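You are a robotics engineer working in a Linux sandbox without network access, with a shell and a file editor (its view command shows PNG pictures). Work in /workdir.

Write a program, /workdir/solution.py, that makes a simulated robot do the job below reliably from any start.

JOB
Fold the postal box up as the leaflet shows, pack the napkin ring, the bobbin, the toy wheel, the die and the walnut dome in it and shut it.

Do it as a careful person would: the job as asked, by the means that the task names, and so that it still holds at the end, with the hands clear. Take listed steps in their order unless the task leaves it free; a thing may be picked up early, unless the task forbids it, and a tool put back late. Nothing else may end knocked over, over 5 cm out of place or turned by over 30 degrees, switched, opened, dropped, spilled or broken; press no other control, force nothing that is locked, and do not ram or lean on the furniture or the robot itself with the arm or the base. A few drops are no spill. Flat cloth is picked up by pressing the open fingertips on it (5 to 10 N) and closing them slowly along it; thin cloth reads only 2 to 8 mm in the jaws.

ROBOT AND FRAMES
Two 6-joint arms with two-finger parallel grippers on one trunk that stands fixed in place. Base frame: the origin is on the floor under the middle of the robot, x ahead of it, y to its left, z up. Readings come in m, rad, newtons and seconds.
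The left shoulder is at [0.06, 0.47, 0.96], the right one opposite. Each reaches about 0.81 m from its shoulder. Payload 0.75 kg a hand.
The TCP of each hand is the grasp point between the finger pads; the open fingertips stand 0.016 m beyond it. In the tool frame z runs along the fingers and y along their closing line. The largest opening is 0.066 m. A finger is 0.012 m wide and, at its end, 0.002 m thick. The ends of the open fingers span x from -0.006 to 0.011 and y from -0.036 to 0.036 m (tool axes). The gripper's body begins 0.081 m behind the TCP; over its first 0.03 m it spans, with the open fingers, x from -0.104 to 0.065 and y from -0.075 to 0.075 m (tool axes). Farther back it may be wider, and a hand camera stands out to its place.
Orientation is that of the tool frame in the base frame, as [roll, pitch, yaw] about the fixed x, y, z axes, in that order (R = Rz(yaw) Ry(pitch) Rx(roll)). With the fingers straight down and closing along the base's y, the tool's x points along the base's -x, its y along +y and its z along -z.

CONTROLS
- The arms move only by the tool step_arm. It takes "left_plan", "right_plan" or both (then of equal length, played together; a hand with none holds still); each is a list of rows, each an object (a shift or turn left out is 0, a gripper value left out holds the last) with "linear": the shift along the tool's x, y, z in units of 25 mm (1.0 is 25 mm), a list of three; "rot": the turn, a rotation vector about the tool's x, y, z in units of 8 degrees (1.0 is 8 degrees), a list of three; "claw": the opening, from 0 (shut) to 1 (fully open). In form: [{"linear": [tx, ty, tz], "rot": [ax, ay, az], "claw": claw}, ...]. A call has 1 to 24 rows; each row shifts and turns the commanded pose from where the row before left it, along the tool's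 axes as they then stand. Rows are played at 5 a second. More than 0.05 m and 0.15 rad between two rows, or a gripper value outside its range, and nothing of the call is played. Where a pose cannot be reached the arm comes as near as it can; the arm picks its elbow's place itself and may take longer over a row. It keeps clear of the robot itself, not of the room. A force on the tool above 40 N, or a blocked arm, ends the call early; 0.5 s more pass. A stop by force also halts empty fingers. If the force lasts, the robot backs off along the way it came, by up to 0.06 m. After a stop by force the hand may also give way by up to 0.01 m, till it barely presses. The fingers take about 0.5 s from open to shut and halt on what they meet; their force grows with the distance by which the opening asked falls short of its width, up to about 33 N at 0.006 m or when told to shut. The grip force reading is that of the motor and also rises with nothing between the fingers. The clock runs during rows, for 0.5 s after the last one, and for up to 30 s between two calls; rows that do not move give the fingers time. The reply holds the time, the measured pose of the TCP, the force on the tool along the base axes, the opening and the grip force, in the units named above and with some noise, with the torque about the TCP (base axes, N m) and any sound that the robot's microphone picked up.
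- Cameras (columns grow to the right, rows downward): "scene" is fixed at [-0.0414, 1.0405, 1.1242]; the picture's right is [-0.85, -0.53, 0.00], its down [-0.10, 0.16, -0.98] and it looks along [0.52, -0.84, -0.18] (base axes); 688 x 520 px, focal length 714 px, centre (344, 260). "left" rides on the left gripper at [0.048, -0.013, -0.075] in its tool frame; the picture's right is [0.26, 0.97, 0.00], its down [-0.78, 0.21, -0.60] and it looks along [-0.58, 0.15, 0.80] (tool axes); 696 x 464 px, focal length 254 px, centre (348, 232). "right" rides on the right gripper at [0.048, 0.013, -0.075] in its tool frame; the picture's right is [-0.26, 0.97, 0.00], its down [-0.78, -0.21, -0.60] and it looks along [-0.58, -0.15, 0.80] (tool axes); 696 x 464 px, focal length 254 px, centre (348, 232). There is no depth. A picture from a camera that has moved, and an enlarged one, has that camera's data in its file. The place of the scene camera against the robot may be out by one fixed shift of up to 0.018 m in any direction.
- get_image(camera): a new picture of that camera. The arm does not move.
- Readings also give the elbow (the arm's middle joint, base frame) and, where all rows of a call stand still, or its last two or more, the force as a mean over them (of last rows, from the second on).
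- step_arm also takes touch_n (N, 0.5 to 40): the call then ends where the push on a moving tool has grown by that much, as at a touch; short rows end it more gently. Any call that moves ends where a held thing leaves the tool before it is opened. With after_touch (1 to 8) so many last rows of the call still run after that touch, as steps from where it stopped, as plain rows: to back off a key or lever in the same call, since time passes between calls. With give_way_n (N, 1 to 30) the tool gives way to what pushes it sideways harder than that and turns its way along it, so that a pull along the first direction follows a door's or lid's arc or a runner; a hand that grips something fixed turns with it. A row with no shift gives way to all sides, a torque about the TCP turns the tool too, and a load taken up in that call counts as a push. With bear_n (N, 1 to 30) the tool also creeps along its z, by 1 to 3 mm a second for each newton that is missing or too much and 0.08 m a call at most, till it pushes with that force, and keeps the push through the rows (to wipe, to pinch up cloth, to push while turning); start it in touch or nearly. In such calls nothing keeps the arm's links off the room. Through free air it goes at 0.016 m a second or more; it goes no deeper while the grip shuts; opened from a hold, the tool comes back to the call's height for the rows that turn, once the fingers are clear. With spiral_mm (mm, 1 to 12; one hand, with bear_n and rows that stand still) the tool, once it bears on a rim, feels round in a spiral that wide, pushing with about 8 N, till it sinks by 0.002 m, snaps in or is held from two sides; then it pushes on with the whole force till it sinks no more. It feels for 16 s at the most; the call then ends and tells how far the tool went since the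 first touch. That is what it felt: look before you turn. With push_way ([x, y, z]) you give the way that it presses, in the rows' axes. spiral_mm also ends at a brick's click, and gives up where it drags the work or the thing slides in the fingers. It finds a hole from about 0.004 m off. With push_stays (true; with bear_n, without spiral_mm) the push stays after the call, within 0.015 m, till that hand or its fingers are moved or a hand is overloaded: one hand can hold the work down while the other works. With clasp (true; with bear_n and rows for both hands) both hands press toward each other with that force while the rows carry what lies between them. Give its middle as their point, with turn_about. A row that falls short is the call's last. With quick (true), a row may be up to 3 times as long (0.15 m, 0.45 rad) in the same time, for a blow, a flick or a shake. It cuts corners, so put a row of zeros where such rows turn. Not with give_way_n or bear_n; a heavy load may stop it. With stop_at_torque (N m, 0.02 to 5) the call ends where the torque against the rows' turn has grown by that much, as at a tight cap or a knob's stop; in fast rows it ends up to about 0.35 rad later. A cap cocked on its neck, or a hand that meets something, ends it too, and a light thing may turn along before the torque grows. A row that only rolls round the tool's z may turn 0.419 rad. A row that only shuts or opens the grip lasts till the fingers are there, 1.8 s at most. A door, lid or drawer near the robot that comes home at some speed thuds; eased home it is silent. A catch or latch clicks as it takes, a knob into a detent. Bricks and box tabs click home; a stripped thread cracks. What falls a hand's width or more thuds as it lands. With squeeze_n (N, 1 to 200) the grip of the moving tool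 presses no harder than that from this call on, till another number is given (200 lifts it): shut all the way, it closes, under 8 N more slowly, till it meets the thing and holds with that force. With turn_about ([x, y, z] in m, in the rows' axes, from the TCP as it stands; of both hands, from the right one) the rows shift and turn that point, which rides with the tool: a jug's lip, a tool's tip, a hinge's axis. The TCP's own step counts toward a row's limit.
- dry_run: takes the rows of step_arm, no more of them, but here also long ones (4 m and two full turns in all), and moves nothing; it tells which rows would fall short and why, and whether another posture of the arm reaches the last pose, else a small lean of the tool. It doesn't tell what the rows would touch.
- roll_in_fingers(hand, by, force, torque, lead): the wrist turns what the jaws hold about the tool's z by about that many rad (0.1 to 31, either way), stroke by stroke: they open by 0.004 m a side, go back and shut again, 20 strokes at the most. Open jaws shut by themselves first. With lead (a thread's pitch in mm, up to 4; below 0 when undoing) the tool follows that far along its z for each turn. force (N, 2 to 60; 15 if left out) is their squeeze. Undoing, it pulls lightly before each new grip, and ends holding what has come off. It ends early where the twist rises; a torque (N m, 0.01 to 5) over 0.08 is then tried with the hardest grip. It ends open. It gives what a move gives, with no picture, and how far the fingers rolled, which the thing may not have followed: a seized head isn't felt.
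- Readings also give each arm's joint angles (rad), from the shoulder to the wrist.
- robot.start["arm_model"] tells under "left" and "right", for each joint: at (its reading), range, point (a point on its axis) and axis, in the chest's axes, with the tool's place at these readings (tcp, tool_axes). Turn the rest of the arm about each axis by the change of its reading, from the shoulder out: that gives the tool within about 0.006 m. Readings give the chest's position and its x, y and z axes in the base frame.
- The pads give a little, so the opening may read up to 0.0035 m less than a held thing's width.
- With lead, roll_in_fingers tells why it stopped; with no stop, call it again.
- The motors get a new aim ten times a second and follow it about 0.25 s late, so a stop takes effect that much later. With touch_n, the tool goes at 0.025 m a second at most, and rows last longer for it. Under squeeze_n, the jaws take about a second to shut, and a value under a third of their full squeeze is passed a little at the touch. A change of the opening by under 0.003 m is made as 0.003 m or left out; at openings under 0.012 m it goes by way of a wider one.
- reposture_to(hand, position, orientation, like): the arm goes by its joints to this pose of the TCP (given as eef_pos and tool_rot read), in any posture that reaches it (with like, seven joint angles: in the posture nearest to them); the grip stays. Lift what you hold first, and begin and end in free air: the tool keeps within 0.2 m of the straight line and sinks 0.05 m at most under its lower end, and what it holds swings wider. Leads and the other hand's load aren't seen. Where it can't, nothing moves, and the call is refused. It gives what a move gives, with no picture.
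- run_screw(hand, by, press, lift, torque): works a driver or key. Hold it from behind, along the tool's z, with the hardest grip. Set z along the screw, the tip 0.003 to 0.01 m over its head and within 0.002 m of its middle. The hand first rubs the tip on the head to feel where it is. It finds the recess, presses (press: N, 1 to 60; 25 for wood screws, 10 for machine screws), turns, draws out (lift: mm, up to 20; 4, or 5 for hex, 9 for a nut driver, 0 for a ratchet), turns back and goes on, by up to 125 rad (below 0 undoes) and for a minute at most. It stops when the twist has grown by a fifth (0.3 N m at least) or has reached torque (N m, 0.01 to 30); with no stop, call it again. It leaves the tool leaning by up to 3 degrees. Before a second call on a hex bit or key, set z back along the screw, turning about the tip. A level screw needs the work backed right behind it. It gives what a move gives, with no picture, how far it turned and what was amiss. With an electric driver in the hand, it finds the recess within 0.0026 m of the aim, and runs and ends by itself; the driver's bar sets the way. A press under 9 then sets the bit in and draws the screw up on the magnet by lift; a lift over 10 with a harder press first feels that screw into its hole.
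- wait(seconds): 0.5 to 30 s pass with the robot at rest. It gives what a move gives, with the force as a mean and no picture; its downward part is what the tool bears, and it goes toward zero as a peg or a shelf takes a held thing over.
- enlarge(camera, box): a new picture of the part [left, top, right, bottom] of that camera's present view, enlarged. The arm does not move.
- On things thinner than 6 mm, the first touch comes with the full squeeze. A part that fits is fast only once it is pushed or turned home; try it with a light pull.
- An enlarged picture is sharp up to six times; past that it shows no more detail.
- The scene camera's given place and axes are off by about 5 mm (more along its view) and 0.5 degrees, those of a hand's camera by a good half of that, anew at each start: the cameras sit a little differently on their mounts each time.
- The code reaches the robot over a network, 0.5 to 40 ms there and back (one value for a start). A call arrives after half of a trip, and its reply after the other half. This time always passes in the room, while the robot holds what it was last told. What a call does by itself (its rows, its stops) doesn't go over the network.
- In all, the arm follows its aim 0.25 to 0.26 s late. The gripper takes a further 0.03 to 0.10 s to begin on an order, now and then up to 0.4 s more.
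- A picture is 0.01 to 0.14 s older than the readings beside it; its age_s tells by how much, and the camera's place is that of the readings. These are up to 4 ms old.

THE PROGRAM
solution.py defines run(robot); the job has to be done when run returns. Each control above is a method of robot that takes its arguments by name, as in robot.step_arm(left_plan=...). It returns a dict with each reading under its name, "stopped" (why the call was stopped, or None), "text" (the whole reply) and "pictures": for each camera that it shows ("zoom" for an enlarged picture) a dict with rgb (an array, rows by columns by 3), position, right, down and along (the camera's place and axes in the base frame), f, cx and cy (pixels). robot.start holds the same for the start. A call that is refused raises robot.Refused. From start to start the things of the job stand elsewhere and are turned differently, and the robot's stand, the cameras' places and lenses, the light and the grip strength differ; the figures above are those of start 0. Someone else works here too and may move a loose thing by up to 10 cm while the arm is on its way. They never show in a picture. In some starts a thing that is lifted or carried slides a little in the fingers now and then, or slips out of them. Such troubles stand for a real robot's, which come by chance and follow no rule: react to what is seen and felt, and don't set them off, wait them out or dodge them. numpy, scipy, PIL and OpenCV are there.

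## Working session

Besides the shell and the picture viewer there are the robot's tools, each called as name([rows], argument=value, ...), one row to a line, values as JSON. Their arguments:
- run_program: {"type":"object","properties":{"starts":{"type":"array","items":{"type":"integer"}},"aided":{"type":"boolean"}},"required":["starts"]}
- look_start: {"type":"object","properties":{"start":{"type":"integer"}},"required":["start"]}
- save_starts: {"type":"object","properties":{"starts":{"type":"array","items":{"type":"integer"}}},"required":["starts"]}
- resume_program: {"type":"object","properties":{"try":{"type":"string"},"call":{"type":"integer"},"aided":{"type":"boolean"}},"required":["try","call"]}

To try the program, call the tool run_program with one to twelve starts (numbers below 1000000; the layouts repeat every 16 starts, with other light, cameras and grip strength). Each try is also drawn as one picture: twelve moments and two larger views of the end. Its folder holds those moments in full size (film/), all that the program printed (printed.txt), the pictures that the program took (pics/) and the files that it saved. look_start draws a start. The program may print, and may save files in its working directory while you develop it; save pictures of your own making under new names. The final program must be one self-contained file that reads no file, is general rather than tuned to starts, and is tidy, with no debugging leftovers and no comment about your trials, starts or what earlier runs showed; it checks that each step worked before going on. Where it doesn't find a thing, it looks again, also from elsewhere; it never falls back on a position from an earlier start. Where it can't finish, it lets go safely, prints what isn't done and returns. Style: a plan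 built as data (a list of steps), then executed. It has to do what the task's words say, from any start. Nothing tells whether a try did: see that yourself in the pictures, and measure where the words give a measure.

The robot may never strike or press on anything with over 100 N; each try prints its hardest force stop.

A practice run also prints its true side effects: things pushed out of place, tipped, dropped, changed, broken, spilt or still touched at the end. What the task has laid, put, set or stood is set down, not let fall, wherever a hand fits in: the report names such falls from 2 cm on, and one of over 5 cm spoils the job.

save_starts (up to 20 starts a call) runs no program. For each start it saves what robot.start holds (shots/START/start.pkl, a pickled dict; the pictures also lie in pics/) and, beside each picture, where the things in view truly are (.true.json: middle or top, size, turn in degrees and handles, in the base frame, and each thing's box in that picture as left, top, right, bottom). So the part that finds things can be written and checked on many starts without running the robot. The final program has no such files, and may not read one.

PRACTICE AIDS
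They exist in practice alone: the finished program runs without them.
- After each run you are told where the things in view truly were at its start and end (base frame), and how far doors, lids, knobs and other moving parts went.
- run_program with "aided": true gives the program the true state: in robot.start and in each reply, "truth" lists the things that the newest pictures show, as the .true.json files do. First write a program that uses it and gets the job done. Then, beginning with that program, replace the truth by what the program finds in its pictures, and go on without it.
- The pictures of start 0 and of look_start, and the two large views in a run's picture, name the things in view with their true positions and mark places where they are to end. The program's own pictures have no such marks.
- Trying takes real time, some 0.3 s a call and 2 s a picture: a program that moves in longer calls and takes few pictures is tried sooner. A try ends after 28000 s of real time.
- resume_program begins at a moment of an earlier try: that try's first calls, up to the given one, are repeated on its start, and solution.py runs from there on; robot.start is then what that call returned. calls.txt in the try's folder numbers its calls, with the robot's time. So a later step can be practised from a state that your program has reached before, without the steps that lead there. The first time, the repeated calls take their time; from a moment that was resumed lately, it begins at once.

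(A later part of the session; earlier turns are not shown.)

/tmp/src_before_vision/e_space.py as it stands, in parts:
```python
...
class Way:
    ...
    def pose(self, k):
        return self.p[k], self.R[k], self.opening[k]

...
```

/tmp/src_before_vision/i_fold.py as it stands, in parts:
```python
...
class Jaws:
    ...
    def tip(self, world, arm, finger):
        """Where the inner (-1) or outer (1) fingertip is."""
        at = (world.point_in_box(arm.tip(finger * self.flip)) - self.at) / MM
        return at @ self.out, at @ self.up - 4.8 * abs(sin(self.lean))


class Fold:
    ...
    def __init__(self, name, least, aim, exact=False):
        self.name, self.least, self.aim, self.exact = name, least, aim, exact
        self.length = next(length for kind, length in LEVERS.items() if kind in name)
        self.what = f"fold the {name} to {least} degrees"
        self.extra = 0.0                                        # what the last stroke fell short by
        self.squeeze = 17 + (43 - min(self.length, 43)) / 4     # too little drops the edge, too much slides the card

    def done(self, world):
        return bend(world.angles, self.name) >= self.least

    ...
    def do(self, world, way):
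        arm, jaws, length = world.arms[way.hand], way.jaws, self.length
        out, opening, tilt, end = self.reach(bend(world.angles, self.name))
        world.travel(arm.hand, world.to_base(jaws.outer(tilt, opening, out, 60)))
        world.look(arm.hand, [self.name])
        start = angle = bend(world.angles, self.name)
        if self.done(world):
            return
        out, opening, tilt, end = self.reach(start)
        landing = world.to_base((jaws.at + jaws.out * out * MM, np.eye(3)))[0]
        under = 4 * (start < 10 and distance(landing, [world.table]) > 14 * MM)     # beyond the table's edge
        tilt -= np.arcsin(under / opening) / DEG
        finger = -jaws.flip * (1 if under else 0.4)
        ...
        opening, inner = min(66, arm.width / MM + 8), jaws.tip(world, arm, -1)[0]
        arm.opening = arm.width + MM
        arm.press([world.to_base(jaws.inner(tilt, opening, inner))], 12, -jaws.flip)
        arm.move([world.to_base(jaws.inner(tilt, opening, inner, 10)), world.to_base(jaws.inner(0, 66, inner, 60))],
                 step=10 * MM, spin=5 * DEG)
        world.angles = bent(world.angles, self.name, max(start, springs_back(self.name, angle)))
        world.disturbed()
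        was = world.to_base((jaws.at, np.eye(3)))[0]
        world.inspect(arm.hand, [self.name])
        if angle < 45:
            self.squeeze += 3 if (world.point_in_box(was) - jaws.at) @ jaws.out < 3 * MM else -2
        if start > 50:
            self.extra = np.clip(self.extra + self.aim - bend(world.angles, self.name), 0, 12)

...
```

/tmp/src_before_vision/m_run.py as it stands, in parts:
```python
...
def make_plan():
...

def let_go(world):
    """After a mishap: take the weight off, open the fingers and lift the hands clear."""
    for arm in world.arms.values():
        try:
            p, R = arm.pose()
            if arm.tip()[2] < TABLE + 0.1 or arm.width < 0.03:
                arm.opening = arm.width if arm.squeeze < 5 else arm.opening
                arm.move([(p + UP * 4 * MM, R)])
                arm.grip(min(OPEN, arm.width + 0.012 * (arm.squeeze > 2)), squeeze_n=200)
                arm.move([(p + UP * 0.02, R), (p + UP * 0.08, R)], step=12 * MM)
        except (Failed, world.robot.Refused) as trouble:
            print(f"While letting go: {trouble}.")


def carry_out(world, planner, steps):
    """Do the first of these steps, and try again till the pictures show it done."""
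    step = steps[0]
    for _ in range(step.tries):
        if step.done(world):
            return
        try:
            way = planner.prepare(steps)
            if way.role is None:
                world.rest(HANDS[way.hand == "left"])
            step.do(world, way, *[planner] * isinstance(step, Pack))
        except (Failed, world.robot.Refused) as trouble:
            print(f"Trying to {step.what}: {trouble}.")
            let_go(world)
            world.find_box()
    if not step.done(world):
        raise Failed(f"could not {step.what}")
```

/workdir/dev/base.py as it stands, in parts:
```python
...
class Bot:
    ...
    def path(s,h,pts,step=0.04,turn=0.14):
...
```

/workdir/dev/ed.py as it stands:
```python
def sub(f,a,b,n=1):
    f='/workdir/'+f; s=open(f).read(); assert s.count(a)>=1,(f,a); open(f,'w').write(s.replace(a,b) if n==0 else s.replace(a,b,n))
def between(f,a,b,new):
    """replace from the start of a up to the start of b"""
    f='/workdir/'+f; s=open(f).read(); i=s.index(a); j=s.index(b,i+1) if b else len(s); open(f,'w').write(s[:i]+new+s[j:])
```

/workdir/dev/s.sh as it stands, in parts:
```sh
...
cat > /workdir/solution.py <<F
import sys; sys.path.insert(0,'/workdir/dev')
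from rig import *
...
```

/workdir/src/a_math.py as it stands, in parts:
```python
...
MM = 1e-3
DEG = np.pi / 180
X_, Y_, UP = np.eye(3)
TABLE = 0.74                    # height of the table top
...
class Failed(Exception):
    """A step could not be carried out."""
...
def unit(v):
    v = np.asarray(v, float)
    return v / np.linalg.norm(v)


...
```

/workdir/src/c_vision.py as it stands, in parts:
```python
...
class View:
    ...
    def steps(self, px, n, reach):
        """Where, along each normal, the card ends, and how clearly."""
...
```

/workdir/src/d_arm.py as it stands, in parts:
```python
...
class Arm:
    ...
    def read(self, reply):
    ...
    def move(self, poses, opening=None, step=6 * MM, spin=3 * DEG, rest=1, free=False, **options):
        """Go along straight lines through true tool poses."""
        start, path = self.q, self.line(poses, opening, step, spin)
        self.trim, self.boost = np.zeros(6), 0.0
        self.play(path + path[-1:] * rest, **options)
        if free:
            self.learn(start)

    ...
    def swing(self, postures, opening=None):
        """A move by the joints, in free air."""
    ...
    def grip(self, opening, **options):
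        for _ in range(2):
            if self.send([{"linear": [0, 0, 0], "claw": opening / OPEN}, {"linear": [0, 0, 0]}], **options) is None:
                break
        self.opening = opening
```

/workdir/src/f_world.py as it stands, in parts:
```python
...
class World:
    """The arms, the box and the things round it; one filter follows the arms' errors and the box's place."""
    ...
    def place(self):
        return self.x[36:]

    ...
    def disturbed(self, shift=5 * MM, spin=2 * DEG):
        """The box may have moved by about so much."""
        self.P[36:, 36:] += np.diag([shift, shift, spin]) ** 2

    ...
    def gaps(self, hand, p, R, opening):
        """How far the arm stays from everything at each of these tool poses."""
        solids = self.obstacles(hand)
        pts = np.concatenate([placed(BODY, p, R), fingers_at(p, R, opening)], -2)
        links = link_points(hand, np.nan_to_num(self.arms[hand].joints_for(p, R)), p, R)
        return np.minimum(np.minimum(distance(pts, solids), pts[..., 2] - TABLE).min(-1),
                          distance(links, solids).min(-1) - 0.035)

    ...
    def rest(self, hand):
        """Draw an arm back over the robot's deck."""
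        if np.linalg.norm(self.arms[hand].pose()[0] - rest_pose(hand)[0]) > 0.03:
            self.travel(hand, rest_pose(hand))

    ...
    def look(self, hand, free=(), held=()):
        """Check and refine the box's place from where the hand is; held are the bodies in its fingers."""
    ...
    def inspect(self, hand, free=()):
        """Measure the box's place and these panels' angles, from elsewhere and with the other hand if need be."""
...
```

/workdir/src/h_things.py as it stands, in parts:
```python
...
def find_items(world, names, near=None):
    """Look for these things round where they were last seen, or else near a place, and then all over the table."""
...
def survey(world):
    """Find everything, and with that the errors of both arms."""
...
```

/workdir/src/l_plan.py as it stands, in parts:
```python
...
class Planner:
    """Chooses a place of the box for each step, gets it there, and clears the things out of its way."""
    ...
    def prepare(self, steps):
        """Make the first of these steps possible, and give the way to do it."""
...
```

```bash
cd /workdir; cat src/j_two.py
```

```text
# ---------------------------------------------------------------- steps for two hands
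# The card springs back harder than the box is heavy, so one hand pins the box while the other works.

def pins(spots, solids, for_fingers, sides=range(0, 360, 30)):
    """Ways to pin the box with shut fingertips at one of these points (mm), leaning to one of these sides."""
    ways = []
    for spot, lean, side, yaw in product(spots, (0, 12, 22, 32, 41), sides, range(0, 360, 90)):
        if lean or side < sides[0] + 90:
            at = np.array(spot) * MM + UP * 4.8 * MM * sin(lean)
            pose = tool_at(at, leaning(lean * DEG, level(side * DEG)), level((side + yaw) * DEG), 0, 4 * MM)
            way = Way([raised(pose, 0.06), pose], (lean / 60) ** 2, [at * [1, 1, 0]])
            if way.room(solids, for_fingers) > 0:
                ways.append(way)
    return ways


def take_places(world, way, pose, force):
    """Bring the working hand to its first pose and pin the box with the other."""
    holder = way.holders[0]
    above = world.to_base(holder.pose(0))
    if world.crowded(way.hand, pose) and world.crowded(holder.hand, above):
        world.rest(holder.hand)
    elif world.crowded(way.hand, pose):
        world.travel(holder.hand, above)
    world.travel(way.hand, pose)
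    pin(world, holder, force)


def pin(world, way, force):
    arm = world.arms[way.hand]
    world.travel(arm.hand, world.to_base(way.pose(0)))
    world.look(arm.hand)
    pose = world.to_base(way.pose(1))
    arm.move([raised(pose, 10 * MM)], step=12 * MM, free=True)
    arm.settle(*raised(pose, 7 * MM)[:2], tries=1)
    arm.move([pose], step=4 * MM, rest=0)
    arm.bear(pose, force)
    note(world, arm, "pin")
    if arm.force[2] < 0.5 * force or arm.pose()[0][2] < pose[0][2] - 8 * MM:
        raise Failed("the box is not pinned")


def unpin(world, way):
    """Lift the pinning hand and draw it away from the other."""
    arm = world.arms[way.hand]
    p, R = arm.pose(arm.goal)
    away = unit(unit((p - arm.other.pose()[0]) * [1, 1, 0]) + 0.5 * unit((shoulder(arm.hand) - p) * [1, 1, 0]))
    for far in (1, 0.5, 0):
        poses = [(p + UP * up + away * out * far, R) for up, out in ((0.015, 0), (0.06, 0.02), (0.075, 0.07))]
        if joint_margin(np.array([arm.joints_for(*pose) for pose in poses])) > -0.05:
            break
    arm.move(poses, step=20 * MM)


class Ear:
    """Take an ear by its faces and swing it in about its upright crease, far enough to stay."""

    tries = 3
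    GRIP = 36, 24                                               # from the crease and from the base

    def __init__(self, name):
        self.name, self.side = name, name.split()[0] + " side"
        self.what = f"turn the {name} in"

    def done(self, world):
        return bend(world.angles, self.name) > 68

    def result(self, angles):
        return bent(angles, self.name, 80)

    def pose(self, flip, lean, side, angle, lift=0.0, opening=0.0):
        u, v = 1 if "front" in self.name else -1, 1 if "right" in self.name else -1
        E, t = panel_frames({self.side: side * DEG, self.name: angle * DEG})[self.name]
        R = turn(unit(cross(E @ (u, 0, 0), UP)) * lean * DEG) @ axes(E @ (0, -v, 0), flip * E[:, 2])
        at = E @ (u * (83.2 + self.GRIP[0]), v * (81.5 + self.GRIP[1]), 0) * MM + t
        return at - R @ TIP + UP * lift * MM, R, opening * MM

    def ways(self, angles):
        start, corner = bend(angles, self.name), PANELS[self.name]["at"]
        spots = [spot for spot in ((160, 55, 1.5), (160, -55, 1.5), (40, 0, 1.5), (-170, 0, 1.5), (-270, 0, 1.5))
                 if np.linalg.norm(np.array(spot) * MM - corner) > 0.14]
        holders, ways = pins(spots, panel_solids(angles, 8 * MM), panel_solids(angles, 4 * MM)), []
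        for *grip, role in product((1, -1), (0, 10, -10), ("front", "back")):
            way = Way([self.pose(*grip, 87, start, 45, 30), *(self.pose(*grip, 87, a) for a in np.linspace(start, 163, 7)),
                       self.pose(*grip, 87, 92, 50, 24)], abs(grip[1]) / 100, [corner * [0.8, 0.65, 0]], grip=grip)
            ways.append(way.held_by(role, holders))
        return ways

    def do(self, world, way):
        arm = world.arms[way.hand]

        def at(*figures):
            return world.to_base(self.pose(*way.grip, *figures))

        take_places(world, way, at(bend(world.angles, self.side), bend(world.angles, self.name), 45, 30), 20)
        world.look(arm.hand, [self.side, self.name])
        rest, start = bend(world.angles, self.side), bend(world.angles, self.name)
        side = np.clip(rest, 84, 87)
        arm.move([at(rest, start, 22, 30)], free=True)
        arm.move([at(rest, start, 0, 30)], free=True)
        arm.grip(0, squeeze_n=200)
        note(world, arm, "grip")
        if not 0.8 * MM < arm.width < 4.5 * MM:
            raise Failed("the ear is not in the fingers")
        arm.move([at(side, a, 1) for a in np.linspace(start, 163, 23)[1:]], spin=8.3 * DEG, step=12 * MM, rest=0)
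        note(world, arm, "over", 2)
        arm.move([at(side, a, 1) for a in np.linspace(163, 92, 10)[1:]], spin=8.3 * DEG, step=10 * MM, rest=0)
        arm.move([at(side, 92, 1, 24)])
        arm.move([at(side, 92, 50, 24)], step=12 * MM)
        unpin(world, way.holders[0])
        world.angles = self.result(world.angles)
        world.disturbed()
        world.inspect(arm.hand, [self.side, self.name])


class Lock:
    """Sweep the front wall up with the outer fingertip and roll the inner wall over the ears with the inner."""

    tries = 4
    what = "lock the front wall"
    WALLS = ["front wall", "wall top", "inner wall"]

    def done(self, world):
        return bend(world.angles, "front wall") > 78 and bend(world.angles, "inner wall") > 166

    def result(self, angles):
        return {**angles, **dict.fromkeys([*self.WALLS, "right front ear", "left front ear"], 90 * DEG)}

    @staticmethod
    def approach(jaws, angles, tilt):
        """Poses that come down beyond the wall, and slide the outer fingertip along the table till it is under it."""
        beyond = np.cumsum((43, 7, 43) * np.cos(np.cumsum([angles[name] for name in Lock.WALLS]))).max() + 10
        near = 56 if bend(angles, "front wall") < 20 else 38
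        return [jaws.outer(tilt, 66, *at) for at in ((beyond, 55), (max(beyond, near), 10), (near, 4), (near, 0), (27, 0))]

    @staticmethod
    def swept(jaws, tilt, angle):
        return jaws.outer(tilt, 66, 28 * cos(angle) + 1.5 * sin(angle), 28 * sin(angle))

    @staticmethod
    def hooked(jaws, tilt, angle):
        """The pose that holds the front wall upright and the inner wall at an angle to it."""
        top = np.interp(angle, (60, 140, 180), (22, 52, 90))
        out, up = -7 * sin(top) - 30 * sin(angle) + 1.5 * cos(angle), 43 + 7 * cos(top) + 30 * cos(angle) + 1.5 * sin(angle)
        tilt = np.clip(np.arctan2(28 - up, 2.5 - out) / DEG, tilt, 5)
        return jaws.inner(tilt, (2.5 - out) / cos(tilt), out, up)

    def ways(self, angles):
        solids, ways = panel_solids(angles, 8 * MM), []
        holders = pins([(0, 0, 1.5), (-20, 0, 1.5)], solids, panel_solids(angles, 4 * MM))
        pressers = pins([(81.2, v, 47.5) for v in (-62, 62)], solids, (), (90, 270))
        for tilt, along, flip, lean in product((-45, -37), (0, 22, -22), (1, -1), range(-36, 37, 9)):
            jaws = Jaws("front wall", angles, along, flip, lean)
            down, roll = self.approach(jaws, angles, tilt), [self.hooked(jaws, tilt, a) for a in (55, 105, 135, 178)]
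            way = Way([*down[:2], down[-1], *roll, raised(roll[-1], 0.06)],
                      (lean / 55) ** 2 + (tilt + 45) / 40 + abs(along) / 300, [jaws.at], jaws=jaws, tilt=tilt)
            if way.room(solids) > 0:
                ways.append(way.held_by("front", holders, slice(5)).held_by("front", pressers, slice(6, 7)))
        return ways

    def do(self, world, way):
        arm, jaws, (holder, presser) = world.arms[way.hand], way.jaws, way.holders
        take_places(world, way, world.to_base(self.approach(jaws, world.angles, way.tilt)[0]), 25)
        world.look(arm.hand, self.WALLS)
        inwards = -box_frame(world.place)[1] @ jaws.out
        self.raise_wall(world, arm, way, inwards)
        start = bend(world.angles, "inner wall")
        for a in (min(start, 80) - 8, 78, 91, 104, 116, 128, 140, 152, 168):
            if a == 116:
                unpin(world, holder)
            force = inwards * np.interp(a, (70, 100), (5, 0)) - UP * np.interp(a, (start, start + 20), (0, 5))
            arm.trace([world.to_base(self.hooked(jaws, way.tilt, a))], -jaws.flip * (a < 135), force, squeeze_n=200)
            note(world, arm, f"roll {a:.0f}")
            if np.linalg.norm(arm.pose(arm.goal)[0] - arm.pose()[0]) > 16 * MM:
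                raise Failed("the inner wall does not go over")
        world.angles = {**self.result(world.angles), "wall top": 48 * DEG, "inner wall": 120 * DEG}
        world.place[:2] += (inwards * (2.5 - jaws.tip(world, arm, 1)[0]) * MM)[:2]
        world.disturbed(2 * MM, DEG)
        arm.clicked = False
        pin(world, presser, 29)
        for opening in (9.5, 14, 6, 14, 9.5, 14):
            note(world, arm, "pressed", 2)
            if arm.clicked:
                break
            arm.grip(opening * MM)
            if opening > 10:
                arm.other.bear(world.to_base(presser.pose(1)), 32, shares=(1,))
                note(world, arm.other, "more")
        arm.grip(26 * MM)
        unpin(world, presser)
        p, R = arm.pose()
        arm.move([(p + UP * 0.085, R)], step=12 * MM)
        world.angles = self.result(world.angles)
        world.disturbed(8 * MM, 3 * DEG)
        world.rest(holder.hand)
        world.inspect(arm.hand, self.WALLS)

    def raise_wall(self, world, arm, way, inwards):
        jaws = way.jaws
        _, beyond, near, down, under = map(world.to_base, self.approach(jaws, world.angles, way.tilt))
        arm.move([beyond], free=True)
        arm.move([near], free=True)
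        arm.bear(down, 7, jaws.flip, (1, 1))
        note(world, arm, "low", 2)
        flat = bend(world.angles, "front wall") < 20
        for share in (0.3, 0.65, 1, 1, 1):
            arm.press([(down[0] + (under[0] - down[0]) * share, *down[1:])], 6, jaws.flip, shove=inwards * (3 + 3 * flat))
            note(world, arm, "wedge")
            out = jaws.tip(world, arm, 1)[0]
            if out < 31 or (arm.pose(arm.goal)[0] - arm.pose()[0]) @ inwards > 14 * MM:
                break
        if out > 35:
            raise Failed("the finger does not get under the front wall")
        arm.trim = np.zeros(6)
        for arc in ((8, 16, 24, 32, 40), (48, 55, 62, 68), (74, 79, 83), (86,)):
            force = 7 * (inwards * sin(arc[-1]) + UP * cos(arc[-1]))
            arm.trace([world.to_base(self.swept(jaws, way.tilt, a)) for a in arc], jaws.flip, force, most=9)
            note(world, arm, f"sweep {arc[-1]:.0f}")
        arm.insist(world.to_base(self.swept(jaws, way.tilt, 87)), jaws.flip, force)
        note(world, arm, "upright", 2)
        if jaws.tip(world, arm, 1)[1] > 38:
            raise Failed("the finger is too high on the front wall")


def lid_height(angles):
    """How high the lid's end is, mm."""
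    return crease("lid flap", angles)[0][2] / MM


class Lift:
    """Take the lid by its flap and lift it, pulled taut, till its end stays off the table."""

    tries = 3
    what = "lift the lid"

    def done(self, world):
        return lid_height(world.angles) > 32

    def result(self, angles):
        return {**angles, "back wall": 18 * DEG}

    @staticmethod
    def pose(angles, back, along, flip, lean, out=15.0, opening=0.0):
        """The hold on the flap: as the lid lies, or with the lid straight and the back wall at an angle."""
        E, t = panel_frames(angles if back is None else {**angles, "back wall": back * DEG, "lid": 0.0})["lid flap"]
        R = axes(E[:, 0], flip * E[:, 2]) @ turn(Y_ * lean * DEG)
        return E @ (-292.4 - out, along, 0) * MM + t - R @ TIP, R, opening * MM

    def ways(self, angles):
        solids = panel_solids(angles, 8 * MM)
        holders, ways = pins([(-25, 0, 1.5), (0, 0, 1.5)], solids, panel_solids(angles, 4 * MM)), []
        for top, along, flip, lean in product((60, 50), (0, 25, -25), (1, -1), (0, 12, -12, 24, -24)):
            grip = along, flip, lean
            way = Way([self.pose(angles, None, *grip, 65, 30), *(self.pose(angles, b, *grip) for b in (None, 25, top)),
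                       self.pose(angles, top / 2 - 3, *grip, 65, 30)],
                      (lean / 45) ** 2 + abs(along) / 200 + (60 - top) / 50, [(-0.08, 0, 0)], grip=grip, top=top)
            if way.room(solids) > 0:
                ways.append(way.held_by("back", holders))
        return ways

    def do(self, world, way):
        arm = world.arms[way.hand]

        def at(back, *more):
            return world.to_base(self.pose(world.angles, back, *way.grip, *more))

        take_places(world, way, at(None, 65, 30), 25)
        world.look(arm.hand, ["lid flap"])
        arm.move([at(None, 42, 30)], free=True)
        arm.move([at(None, 15, 30)], free=True)
        arm.grip(0, squeeze_n=200)
        note(world, arm, "grip", 2)
        if not 0.8 * MM < arm.width < 4.5 * MM:
            raise Failed("the flap is not in the fingers")
        rest, B = springs_back("back wall", way.top - 12), box_frame(world.place)[1]
        up = np.linspace(np.arcsin(lid_height(world.angles) / 206) / DEG, way.top, 16)[1:]
        for part, pull in ((up[:9], 7), (up[9:], 7), (np.linspace(way.top, rest, 7)[1:], 0)):
            arm.play([(arm.joints_for(*at(back)[:2]), 0.0, 0, 0, B @ (-cos(back), 0, sin(back)) * pull) for back in part])
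            note(world, arm, f"lid {part[-1]:.0f}", 2)
        arm.grip(30 * MM)
        arm.move([at(rest, 65, 30)], step=12 * MM)
        unpin(world, way.holders[0])
        world.angles = {**world.angles, "back wall": rest * DEG}
        world.disturbed()
        world.inspect(arm.hand, ["back wall", "lid", "lid flap"])


class Raise:
    """Push the lid from behind with shut fingertips till the back wall stands."""

    tries = 3
    what = "raise the back wall"

    def done(self, world):
        return lid_height(world.angles) > 105

    def result(self, angles):
        return {**angles, "back wall": 44 * DEG, "lid": 0.0}

    @staticmethod
    def pose(back, lid, flip, side, lean, off=0.0):
        """The pose that holds the lid at these angles, or stays so many mm behind it."""
        E, t = panel_frames({"back wall": back * DEG, "lid": lid * DEG})["lid"]
        slope, inset = min(lean - (11.5 if flip < 0 else 20), 90 - back - lid), np.interp(back + lid, (100, 140), (28, 95))
        at = E @ (-292.4, 0, -1.5) * MM + t + (inset * np.array([sin(slope), 0, -cos(slope)]) - off * X_) * MM
        R = turn(X_ * side * DEG) @ axes(leaning(lean * DEG, -X_), flip * Y_)
        return at - R @ (TIP - X_ * flip * 4.8 * MM), R, 6 * MM

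    @staticmethod
    def course(angles):
        """The back wall's and the lid's angles along the way."""
        back, lid = bend(angles, "back wall"), bend(angles, "lid")
        return np.linspace((back, lid), (88, max(lid, 11) + 10 * (lid > 20)), int((88 - back) / 5) + 2)

    def swings(self, angles, course, leans):
        """The hand's figures, poses and cost for each way to push the lid along a course."""
        for hand in product((1, -1), (0, 15, -15, 28, -28), leans):
            first = self.pose(*course[0], *hand, 32)
            poses = [raised(first, 0.05), first, *(self.pose(*step, *hand) for step in course[::-4][::-1])]
            yield hand, poses, (hand[1] / 55) ** 2 + (hand[2] < leans[0]) * 0.15 + (hand[0] > 0) * 0.1

    @staticmethod
    def passed(angles, course):
        return [solid for back, lid in course[::-4]
                for solid in panel_solids({**angles, "back wall": back * DEG, "lid": lid * DEG}, 10 * MM)]

    def ways(self, angles):
        course, solids = self.course(angles), panel_solids(angles, 6 * MM)
        holders = pins([(0, 0, 1.5), (25, 0, 1.5)], self.passed(angles, course), panel_solids(angles, 4 * MM))
        ways = [Way(poses, cost, [(-0.08, 0, 0), (0.08, 0, 0)], figures=hand)
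                for hand, poses, cost in self.swings(angles, course, (34, 24))]
        return [way.held_by("back", holders) for way in ways if way.room(solids) > 0]

    def push(self, world, way):
        """Pin the box and push the lid along its course. Gives the hand's poses as a function, and the last angles."""
        arm = world.arms[way.hand]

        def at(step, off=0.0):
            return world.to_base(self.pose(*step, *way.figures, off))

        take_places(world, way, raised(at(self.course(world.angles)[0], 32), 0.05), 22)
        world.look(arm.hand, ["back wall", "lid"])
        course = self.course(world.angles)
        arm.move([at(course[0], 32)], step=10 * MM, free=True)
        for part in np.array_split(course, 2):
            arm.move([at(step) for step in part], step=16 * MM, rest=0)
            note(world, arm, f"swing {part[-1].round()}", 2)
        return at, course[-1]

    def do(self, world, way):
        arm, (at, last) = world.arms[way.hand], self.push(world, way)
        back = np.linspace(last, (42, 0), 9)[1:]
        arm.move([at(step) for step in back] + [at(back[-1], 15), raised(at(back[-1], 15), 0.05)], step=20 * MM)
        unpin(world, way.holders[0])
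        world.angles = self.result(world.angles)
        world.disturbed()
        world.inspect(arm.hand, ["back wall", "lid"])


class Shut(Raise):
    """Lay the lid over, brace the box from behind, and tuck the flap in. Its spring is what holds the lid."""

    what = "shut the lid"
    LEVEL = np.linspace((88, 48), (88, 70), 6)[1:]              # the lid's way on once the box is no longer pinned

    def done(self, world):
        return lid_height(world.angles) < 76

    def result(self, angles):
        return {**angles, **dict.fromkeys(["back wall", "lid", "lid flap"], 90 * DEG)}

    @staticmethod
    def course(angles):
        rising = Raise.course(angles)
        return np.vstack([rising, np.linspace(rising[-1], (88, 48), 8)[1:]]) if rising[-1, 1] < 44 else rising

    @staticmethod
    def bracing(flip, side, behind=0.0, up=0.0):
        """One fingertip on the table and the other at the back wall."""
        R = turn(X_ * side * DEG) @ axes(leaning(32 * DEG, -X_), flip * np.array([cos(32), 0, sin(32)]))
        at = np.array([-138.5 - behind, 0, up - 1.5 + 4.8 * abs(sin(side))]) * MM
        at[1] -= 0.056 * flip * R[1, 1]
        return at - R @ (TIP - Y_ * flip * 0.028), R, 0.056

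    @staticmethod
    def tucking(flip, lean, slope, beyond, off=0.0, dip=22.6, opening=52):
        """One fingertip on the lid, which has this slope, and the other before the flap, so far beyond its crease."""
        E, t = panel_frames({"back wall": 88 * DEG, "lid": (92 - slope) * DEG})["lid"]
        R = axes(E @ (sin(dip), 0, cos(dip)), flip * E @ (-cos(dip), 0, sin(dip))) @ turn(Y_ * lean * DEG)
        at = E @ (-244.4 - beyond, 0, -1.5 - off - 4.8 * abs(sin(lean))) * MM + t
        return at - R @ (TIP - Y_ * flip * opening * MM / 2), R, opening * MM

    def ways(self, angles):
        course, solids, ways = self.course(angles), panel_solids(self.result(angles), 6 * MM), []
        holders = pins([(83.2, v, 44.5) for v in (0, 35, -35)], self.passed(angles, course),
                       panel_solids(angles, 4 * MM, Lock.WALLS + NAMES[1:7]))
        tuckers = [Way([self.tucking(*hand, *at) for at in ((22, 30, 45), (17, -5), (9, -5), (0, -5, 0, -6, 66),
                                                              (17, 29))],
                       (hand[1] / 55) ** 2, [(0.08, 0, 0)], figures=hand)
                   for hand in product((1, -1), range(-30, 31, 10))]
        for (hand, poses, cost), flip in product(self.swings(angles, course, (32,)), (1, -1)):
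            n, brace = len(poses), (flip, hand[1] * 0.7)
            poses = [*poses, self.pose(*self.LEVEL[-1], *hand), self.bracing(*brace, 15, 50), self.bracing(*brace)]
            way = Way(poses, cost, [(-0.14, 0, 0), (0.08, 0, 0)], figures=hand, brace=brace)
            if way.room(solids) > 0:
                ways.append(way.held_by("back", holders, slice(n)).held_by("back", tuckers, slice(n, None)))
        return ways

    def do(self, world, way):
        arm, (holder, tucker) = world.arms[way.hand], way.holders

        def tucking(*figures):
            return world.to_base(self.tucking(*tucker.figures, *figures))

        at, last = self.push(world, way)
        unpin(world, holder)
        arm.move([at(step) for step in self.LEVEL if step[1] > last[1]], step=6 * MM)
        note(world, arm, "level", 2)
        world.angles = {**world.angles, "back wall": 88 * DEG, "lid": 70 * DEG}
        world.disturbed(3 * MM, DEG)
        world.travel(tucker.hand, tucking(22, 30, 45))
        world.look(tucker.hand, ["lid", "lid flap"])
        arm.other.move([tucking(22, 30, 15)], step=10 * MM, free=True)
        arm.other.move([tucking(22, 30), tucking(17, 29)], step=4 * MM)
        note(world, arm.other, "on lid", 2)
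        world.angles["lid"] = 75 * DEG
        self.brace(world, arm, way)
        self.tuck(world, arm.other, tucking, tucker.figures[0])
        p, R = arm.pose()
        arm.move([(p + UP * 0.006, R), (p + UP * 0.07 - level(world.place[2]) * 0.03, R)], step=12 * MM)
        p, R = arm.other.pose()
        arm.other.move([(p + UP * 0.02, R)], step=3 * MM)
        note(world, arm.other, "off", 2)
        arm.other.move([(p + UP * 0.05 + level(world.place[2]) * 0.02, R)], step=8 * MM)
        world.angles = self.result(world.angles)
        world.disturbed()
        world.inspect(tucker.hand, ["back wall", "lid"])

    def brace(self, world, arm, way):
        def at(*figures):
            return world.to_base(self.bracing(*way.brace, *figures))

        (p, R), forwards = arm.pose(arm.goal), level(world.place[2])
        arm.move([(p + UP * 0.015 - forwards * 0.008, R), (p + UP * 0.03 - forwards * 0.07, R)], step=12 * MM)
        arm.swing(arm.joints_for(*at(15, 50)[:2]), 0.056)
        arm.move([at(12, 7)], step=10 * MM, free=True)
        arm.settle(*at(2, 6)[:2], tries=1)
        arm.move([at()], step=3 * MM, rest=0)
        arm.bear(at(), 24, -way.brace[0])
        note(world, arm, "braced", 2)
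        world.shift(world.place + forwards * (world.point_in_box(arm.tip(way.brace[0]))[0] + 0.0895))

    @staticmethod
    def tuck(world, arm, at, finger):
        back = -level(world.place[2])
        for beyond, force in (((24, 18, 13), 1), ((9, 5), 4), ((1, -2), 6), ((-5,), 7)):
            arm.trace([at(17, b) for b in beyond], finger, back * force - UP * 1.5, most=9)
            note(world, arm, f"tuck {beyond[-1]}")
        arm.insist(at(17, -5), finger, back * 7 - UP * 1.5)
        note(world, arm, "tucked", 2)
        for slopes in ((15, 13, 11), (9,)):
            arm.trace([at(slope, -5) for slope in slopes], finger, back * 7 - UP * 1.5, most=9)
        arm.insist(at(9, -5), finger, back * 7 - UP * 1.5)
        note(world, arm, "entered", 2)
        arm.trim = np.zeros(6)
        arm.trace([at(9, -5, 0, dip, opening) for dip, opening in ((21, 56), (18, 61), (14, 66), (9, 66), (4, 66))],
                  -finger, -UP * 2, most=4)
        note(world, arm, "clear", 2)
        for slopes in ((7, 5, 3), (1, -1)):
            arm.trace([at(slope, -5, 0, slope - 6, 66) for slope in slopes], -finger, -UP * 5, most=6)
        arm.insist(at(-1, -5, 0, -7, 66), -finger, -UP * 5)
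        note(world, arm, "home", 2)


class Home:
    """Press the lid down till it is flush with the walls."""

    tries = 3
    what = "press the lid home"

    def done(self, world):
        return lid_height(world.angles) < 49

    def result(self, angles):
        return {**angles, "back wall": 90 * DEG, "lid": 90 * DEG}

    def ways(self, angles):
        return pins([(40, v, 42.5) for v in (0, 25, -25)], panel_solids(angles, 8 * MM), ())

    def do(self, world, way):
        arm = world.arms[way.hand]
        world.travel(arm.hand, world.to_base(way.pose(0)))
        pose = world.to_base(way.pose(1))
        arm.settle(*raised(pose, 38 * MM)[:2], tries=1)
        for heights in (range(32, 7, -4), (6, 3, 0)):
            arm.trace([raised(pose, up * MM) for up in heights], 0, -UP * 4, most=6)
        arm.insist(pose, 0, -UP * 4)
        note(world, arm, "home", 2)
        arm.move([raised(pose, 0.02), raised(pose, 0.06)])
        world.angles = self.result(world.angles)
        world.disturbed(2 * MM, DEG)
        world.inspect(arm.hand, ["back wall", "lid"])
```

```bash
cd /workdir; cat > /tmp/e1.py <<'EOF'
import sys; sys.path.insert(0,'/workdir/dev')
from ed import *
between('src/m_run.py','def let_go(world):',None,'''def let_go(world):
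    """After a mishap: take the weight off, open the fingers and lift the hands clear, a pinning hand last."""
    for arm in sorted(world.arms.values(), key=lambda arm: abs(arm.width - 4 * MM) < MM):
        p, R = arm.pose()
        if arm.load or arm.tip()[2] > TABLE + 0.1 and world.gaps(arm.hand, p[None], R[None], arm.width)[0] > 0.01:
            continue
        back = unit(UP - R[:, 2])
        try:
            arm.opening = arm.width if arm.squeeze < 5 else arm.opening
            arm.move([(p + UP * 4 * MM, R)])
            arm.grip(min(OPEN, arm.width + 0.014 * (arm.squeeze > 2)), squeeze_n=200)
            arm.move([(p + back * 0.03, R), (p + back * 0.05 + UP * 0.035, R)], step=12 * MM)
        except (Failed, world.robot.Refused):
            with suppress(Failed, world.robot.Refused):
                arm.grip(min(OPEN, arm.width + 0.014 * (arm.squeeze > 2)), squeeze_n=200)
                arm.swing(arm.q - [0, 0.2, 0, 0, 0, 0])


def take_stock(world, step):
    """Find out anew how the box and the things lie."""
    let_go(world)
    world.disturbed(15 * MM, 6 * DEG)
    near, far = sorted(HANDS, key=lambda hand: np.linalg.norm(world.arms[hand].tip()[:2] - world.place[:2]))
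    world.rest(far)
    world.inspect(near, step.panels)
    if world.items:
        find_items(world, list(world.items))


def carry_out(world, planner, steps):
    """Do the first of these steps, and try again till the pictures show it done."""
    step, tries, unsure = steps[0], 0.0, False
    while unsure or not step.done(world):
        if tries >= step.tries + unsure:
            raise Failed(f"could not {step.what}")
        try:
            if unsure:
                take_stock(world, step)
                unsure = False
                continue
            way = planner.prepare(steps)
            if way.role is None:
                world.rest(HANDS[way.hand == "left"])
            step.do(world, way, *[planner] * isinstance(step, Pack))
            tries += 1
        except (Failed, world.robot.Refused) as trouble:
            print(f"Trying to {step.what}: {trouble}.")
            tries, unsure = tries + (0.25 if isinstance(trouble, Moved) else 1), True


def run(robot):
    world, plan = World(robot), make_plan()
    try:
        survey(world)
        planner = Planner(world)
        while plan:
            carry_out(world, planner, plan)
            del plan[0]
        print("The box is folded, packed and shut.")
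    except (Failed, robot.Refused) as trouble:
        print(f"Giving up: {trouble}. Not done: {'; '.join(step.what for step in plan)}.")
        let_go(world)
    for hand in HANDS:
        with suppress(Failed, robot.Refused):
            world.rest(hand)
''')
sub('src/i_fold.py','''        self.what = f"fold the {name} to {least} degrees"
''','''        self.what = f"fold the {name} to {least} degrees"
        self.panels = ["wall top"] * (name == "inner wall") + [name]
''')
sub('src/i_fold.py','world.look(arm.hand, [self.name])','world.look(arm.hand, self.panels)')
sub('src/i_fold.py','world.inspect(arm.hand, [self.name])','world.inspect(arm.hand, self.panels)')
sub('src/j_two.py','''        self.what = f"turn the {name} in"''','''        self.what, self.panels = f"turn the {name} in", [self.side, name]''')
sub('src/j_two.py','[self.side, self.name])','self.panels)',2)
s=open('/workdir/src/j_two.py').read()
s=s.replace('WALLS = [','panels = [').replace('self.WALLS','self.panels').replace('Lock.WALLS','Lock.panels')
s=s.replace('''    what = "lift the lid"
''','''    what = "lift the lid"
    panels = ["back wall", "lid", "lid flap"]
''').replace('world.inspect(arm.hand, ["back wall", "lid", "lid flap"])','world.inspect(arm.hand, self.panels)')
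s=s.replace('''    what = "raise the back wall"
''','''    what = "raise the back wall"
    panels = ["back wall", "lid"]
''').replace('''    what = "press the lid home"
''','''    what = "press the lid home"
    panels = ["back wall", "lid"]
''').replace('hand, ["back wall", "lid"])','hand, self.panels)')
open('/workdir/src/j_two.py','w').write(s)
EOF
python /tmp/e1.py; cat src/a_math.py | head -30; cat dev/lib.py dev/s.sh dev/o.sh dev/lg.py dev/stand.py dev/ed.py; cat src/e_space.py
```

```text
import re
from copy import copy
from itertools import product

import cv2
import numpy as np
from scipy.linalg import block_diag
from scipy.optimize import least_squares, linear_sum_assignment
from scipy.spatial import cKDTree
from scipy.spatial.transform import Rotation

MM = 1e-3
DEG = np.pi / 180
X_, Y_, UP = np.eye(3)
TABLE = 0.74                    # height of the table top
HALF = 1.5 * MM                 # half the thickness of the card


class Failed(Exception):
    """A step could not be carried out."""


class Moved(Failed):
    """Something is not where it was last seen, so the step has to be planned anew."""


def cross(a, b):
    return np.array([a[1] * b[2] - a[2] * b[1], a[2] * b[0] - a[0] * b[2], a[0] * b[1] - a[1] * b[0]])


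import sys,pickle,glob,json,time
for f in sorted(glob.glob('/workdir/src/[a-y]_*.py')): exec(compile(open(f).read(),f,'exec'))
np.set_printoptions(linewidth=200,suppress=True)
def start_of(n):
    s=pickle.load(open(f'/workdir/shots/{n}/start.pkl','rb')); T={}
    for f in glob.glob(f'/workdir/shots/{n}/pics/*.true.json'):
        for t in json.load(open(f))['things']: T[t['name']]=t
    return s,T
#!/bin/bash
# s.sh run call k1 [levels] [opts]
cat > /workdir/solution.py <<F
import sys; sys.path.insert(0,'/workdir/dev')
from rig import *
def run(robot):
    w,k=begin(robot,'$1',$2,${5:-maxfails=1}); go(w,k,$3,levels={$4})
F
#!/bin/bash
# o.sh run [exclude-regex]
for f in /workdir/runs/$1*/out.txt; do echo "== $f"; grep -Ev "look [lr].*good (1.00|0.9)${2:+|$2}" $f | sed -E 's/ [rl] tips//; s/\. /  /g; s/\.\]/]/g; s/  +/ /g; s/\[ /[/g; s/ \]/]/g' | cut -c1-${W:-150}; done
import sys,pickle,glob; sys.path.insert(0,'/workdir/dev')
from lib import *
L=pickle.load(open(glob.glob(f'/workdir/runs/{sys.argv[1]}*/log.pkl')[0],'rb')); a,b=map(int,sys.argv[2:4])
np.set_printoptions(linewidth=200,suppress=True)
for e in L:
    if a<=e['n']<=b and (len(sys.argv)<5 or e['h'][0]==sys.argv[4]):
        h=e['h']; q=np.array(e['r'][h+'_joint angles'])[JOINTS]
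        print(e['n'],h[0],e['by'][:6],e['rows'],'q',q.round(2),'miss',((e['goal']-q)*1e3).round().astype(int),'aim-q',((e['aim']-q)*1e3).round().astype(int),'s',e['sense'].round().astype(int),'b',(e['bias']*1e3).round().astype(int)[:3],'F',np.round(e['r'][h+'_force']).astype(int))
"""stand-ins from the truth, for offline work"""
from lib import *
def room_from_truth(w,T):
    square=abs(T['postal box']['yaw'])>160
    a=(90 if square else 45)*DEG; B=turn(UP*a)
    s0,s1,d0,d1=(-.72,.36,.41,.89) if square else (-.53,.55,.225,.705)
    o=np.zeros(3)
    w.table=block((s0,-d1,.5),(s1,-d0,1),B)
    L=T.get('leaflet') or (dict(centre=[.805,-.185],yaw=-90) if square else dict(centre=[.42,-.425],yaw=-135))
    y=(L['yaw']+180)*DEG; A=turn(UP*y); foot=np.r_[L['centre'][:2],TABLE]+A[:,1]*.0965
    w.fixed=list(ROBOT)+[block((-2,-d1-1,0),(2,-d1,3),B),block((s1+.01,-d1,0),(s1+1,-d0,TABLE+.11),B),block((-.21,-.15,0),(.21,0,.31),A@turn(X_*32*DEG),foot)]
    w.items={k:np.r_[T[k]['centre'][:2],T[k]['yaw']*DEG] for k in ITEMS}
    t=T['postal box']; w.place[:]=*t['centre'][:2],wrap((t['yaw']-90)*DEG)
def offline(n):
    s,T=start_of(n)
    class R: start=s
    w=World(R); room_from_truth(w,T); return w
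def sub(f,a,b,n=1):
    f='/workdir/'+f; s=open(f).read(); assert s.count(a)>=1,(f,a); open(f,'w').write(s.replace(a,b) if n==0 else s.replace(a,b,n))
def between(f,a,b,new):
    """replace from the start of a up to the start of b"""
    f='/workdir/'+f; s=open(f).read(); i=s.index(a); j=s.index(b,i+1) if b else len(s); open(f,'w').write(s[:i]+new+s[j:])


# ---------------------------------------------------------------- room for the arms
# A solid is (centre, axes, half sizes, radius of its upright corners).

HAND_BLOCKS = [((-20, 20), (-75, 75), (88, 125)),               # x, y and distance from the fingertips, mm: rail,
               ((20, 65), (-25, 25), (88, 125)),                # hand camera,
               ((-75, -20), (-35, 35), (100, 130)),             # bracket,
               ((-120, -75), (-30, 30), (110, 155)),            # its end
               ((-35, 35), (-35, 35), (125, 216))]              # and wrist


def block(low, high, R=np.eye(3), origin=np.zeros(3), corner=0.0):
    low, high = np.array(low, float), np.array(high, float)
    return origin + R @ (low + high) / 2, R, np.abs(high - low) / 2, corner


def hand_points(step):
    grids = [np.meshgrid(*[np.linspace(a, b, int(np.ceil((b - a) / step)) + 1) for a, b in spans])
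             for spans in HAND_BLOCKS]
    return (np.vstack([np.stack(g, -1).reshape(-1, 3) for g in grids]) * [1, 1, -1] + [0, 0, 16]) * MM


BODY, CORNERS = hand_points(22), hand_points(76)
FINGERS = np.array([(x, s * y, 16 - h) for s in (1, -1) for h in range(0, 89, 8)
                    for x in (max(-21, -2 - 0.36 * h), 2.7, min(18, 7.6 + 0.2 * h))
                    for y in (0.1 * h + 0.01, min(25, 2.7 + 0.43 * h))]) * MM
FINGER_CORNERS = [72 * s + 6 * h + k for s in (0, 1) for h in (0, 2, 4, 6, 8, 11) for k in (1, 5)]
ROBOT = [block((-0.3, -0.61, 0.78), (0.178, 0.61, 0.84))]
ROBOT += [block((-0.03, y - 0.09, 0.84), (0.15, y + 0.09, 0.93), corner=0.09) for y in (0.47, -0.47)]


def placed(pts, p, R):
    """Points of the tool frame at each of many tool poses."""
    return p[..., None, :] + pts @ np.swapaxes(R, -1, -2)


def fingers_at(p, R, opening):
    return placed(FINGERS + np.sign(FINGERS) * Y_ * np.asarray(opening)[..., None, None] / 2, p, R)


def distance(pts, solids):
    """How far each point is from the nearest solid; below 0 inside one."""
    flat = np.ascontiguousarray(pts.reshape(-1, 3).T, "f4")
    least = np.ones(flat.shape[1], "f4")
    for centre, R, half, corner in solids:
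        edge = np.float32(half - [corner, corner, 0])[:, None]
        x, y, z = np.abs(np.float32(R.T) @ flat - np.float32(centre @ R)[:, None]) - edge
        across = np.maximum(x, y)
        if corner:
            across = np.hypot(np.maximum(x, 0), np.maximum(y, 0)) + np.minimum(across, 0) - corner
        least = np.minimum(least, np.maximum(across, z))
    return least.reshape(pts.shape[:-1])


def hand_solids(p, R, opening):
    fingers = ((-21, 18), (-opening / MM / 2 - 22, opening / MM / 2 + 22), (30, 88))
    tips = ((-12, 13), (-opening / MM / 2 - 12, opening / MM / 2 + 12), (0, 30))
    return [block(*((np.array(spans).T * [1, 1, -1] + [0, 0, 16]) * MM), R, p)
            for spans in [*HAND_BLOCKS, fingers, tips]]


def panel_solids(angles, thick, skip=()):
    """The panels that stand off the table, in the box frame."""
    solids = []
    for name, (R, t) in panel_frames(angles).items():
        poly = PANELS[name]["poly"]
        if name not in skip and (poly @ R[2, :2] + t[2]).max() > 6 * MM:
            solids.append(block((*poly.min(0), -thick), (*poly.max(0), thick), R, t))
    return solids


def link_points(hand, q, p, R):
    """Points along the middle of the forearm and the upper arm."""
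    waist, lift = q[..., 0] * (-1 if hand == "left" else 1), q[..., 1]
    out = 0.06 * np.cos(lift) + 0.3 * np.sin(lift)
    elbow = np.stack([out * np.cos(waist), out * np.sin(waist), 0.3 * np.cos(lift) - 0.06 * np.sin(lift)], -1)
    wrist = p - 0.2 * R[..., 2] - shoulder(hand)
    pts = [elbow + (wrist - elbow) * t for t in np.linspace(0, 1, 7)] + [elbow * 0.8, elbow * 0.6]
    return shoulder(hand) + np.stack(pts, -2)


def joint_margin(q):
    """How far a run of postures stays from the joints' ends and from where the arm is straight, rad."""
    low, high = np.array([-2.9, -1.6, 0.42, -2.9, 0.22, -2.95]), np.array([2.9, 1.15, 2.9, 2.9, 2.1, 2.95])
    margin = (np.minimum(q - low, high - q) * [1, 2, 1, 1, 1, 1]).min((-1, -2))
    leap = np.abs(np.diff(q, axis=-2)).max((-1, -2), initial=0)
    return np.where(leap < 2.2, np.nan_to_num(margin, nan=-1), -1)


def tool_at(at, along, closing, finger=0, opening=0.0):
    """The pose (p, R, opening) that puts a fingertip, or the point between the tips, at a place."""
    R = axes(np.array(along, float), np.array(closing, float))
    return np.array(at, float) - R @ (TIP + Y_ * finger * opening / 2), R, opening


def level(angle):
    return np.array([np.cos(angle), np.sin(angle), 0.0])


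def leaning(angle, towards):
    """The direction of the fingers when the hand leans by an angle towards a level direction."""
    return -UP * np.cos(angle) - towards * np.sin(angle)


def raised(pose, by):
    return (pose[0] + UP * by, *pose[1:])


class Way:
    """One way to do a step: the poses that the hand passes (box frame), its cost and its own figures."""

    def __init__(self, poses, cost, support=(), **figures):
        self.cost = cost
        self.support = np.array(support, float).reshape(-1, 3)  # points that need the table under them
        self.p, self.R, self.opening = (np.array(part) for part in zip(*poses))
        self.role = None                                        # which hand it is for: "left", "front" and so on
        self.helpers = []                                       # for each task of the other hand: its ways, and which suit
        self.body = placed(BODY, self.p, self.R)
        self.fingers = fingers_at(self.p, self.R, self.opening)
        self.outline = np.vstack([*placed(CORNERS, self.p, self.R), *self.fingers[:, FINGER_CORNERS]])
        self.last = np.vstack([self.body[-1, ::3], self.fingers[-1, FINGER_CORNERS]])
        self.__dict__.update(figures)

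    def pose(self, k):
        return self.p[k], self.R[k], self.opening[k]

    def room(self, solids, for_fingers=()):
        """The least gap of the hand's body to the table and to solids, and of its fingers to others."""
        return min(self.body[..., 2].min() - 8 * MM, distance(self.body, solids).min(),
                   distance(self.fingers, for_fingers).min())

    def held_by(self, role, holders, during=slice(None)):
        """Give the other hand a task, to be done in one of those ways that these poses keep clear of."""
        mine = [solid for k in np.arange(len(self.p))[during] for solid in hand_solids(*self.pose(k))]
        theirs = np.array([holder.last for holder in holders])
        near = cKDTree(self.p[during] - 0.1 * self.R[during, :, 2]).query(theirs[:, ::4])[0].min(1) < 0.19
        near[near] = distance(theirs[near], mine).min(1, initial=1) < 12 * MM
        self.role, self.helpers = role, [*self.helpers, (holders, np.flatnonzero(~near))]
        return self
```

```bash
cd /workdir; ls runs | tail -12; W=170 dev/o.sh 086_start2 'pry|doubt|route' | sed -n 1,200p | awk '/\[2\]/,/\[3\]/' | head -70
```

```text
086_start5
086_start6
086_start7
086_start8
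087_start0
087_start1
087_start2
087_start3
087_start4
087_start5
087_start6
087_start7
MARK 132 269s 165s [2] fold the right side to 84 degrees
 138 touch: [-0.5 103.1 -2.5] [-0.2 38.9 0.5] lag [0.4 -0.1 1] F [0 -0 7] w 64.3/66.0 sq 0
 140 down: [-0.4 103.1 -2.7] [-0.3 38.9 0.4] lag [0.1 -0 1.2] F [-0 -0 15] w 64.3/64.3 sq 0
 141 roll 30 95 52.3: [-0.3 85.4 27.6] [0.2 39 1.4] lag [-0.4 -0.3 1.1] F [-2 -0 20] w 53.3/52.3 sq 0
 142 roll 35 123 34.9: [0.1 67.7 21.4] [0.1 39.9 1.9] lag [-0.5 -0.3 1.2] F [-1 1 21] w 34.0/34.9 sq 0
 143 roll 35 144 25.2: [-0 62.7 17.4] [-0.1 40.5 1.7] lag [-0.3 -2 0.6] F [-1 2 23] w 27.2/25.2 sq 5
 144 roll 21 165 17.5: [-0.2 60.9 14.2] [-0.3 42.8 7.1] lag [-0 -4.2 -5.2] F [1 3 23] w 19.4/17.5 sq 6
 T 149 {right side: 81, right back ear: -6, right front ear: -6, box: (0.363, -0.12, 46.0, 0)}
 155 touch: [0.4 94.2 -2.7] [0.4 37.2 0.3] lag [-0.3 0.2 1.2] F [-3 -1 7] w 57.1/58.7 sq 0
 156 down: [0.5 94.2 -2.7] [0.4 37 0.2] lag [-0 0.1 1.3] F [-5 -2 18] w 57.2/57.1 sq 1
 157 roll 35 106 48.2: [0.6 76.6 28.9] [1.1 37.7 1.6] lag [-0.5 -0 1.5] F [-2 0 18] w 47.5/48.2 sq 0
 158 roll 35 132 32.2: [0.4 63.8 19.5] [0.5 38.7 1.8] lag [-0.1 -0.7 1.5] F [2 -0 20] w 30.8/32.2 sq 0
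 159 roll 25 158 21.1: [0.8 61.3 14.2] [0.5 40.3 4.2] lag [-0.1 -3.6 -2.2] F [2 3 21] w 23.2/21.1 sq 6
 STOP 160 stopped in row 7 (right hand): the force on the tool passed its limit at 46 N (the readings are from after the stop); th
Trying to fold the right side to 84 degrees: the right arm was stopped in row 7 (right hand): the force on the tool passed its limit at 46 N (the readings are from after 
 T 166 {right side: 86, right back ear: -10, right front ear: -9, box: (0.381, -0.138, 43.0, 0)}
MARK 166 324s 191s [3] fold the left side to 24 degrees
```

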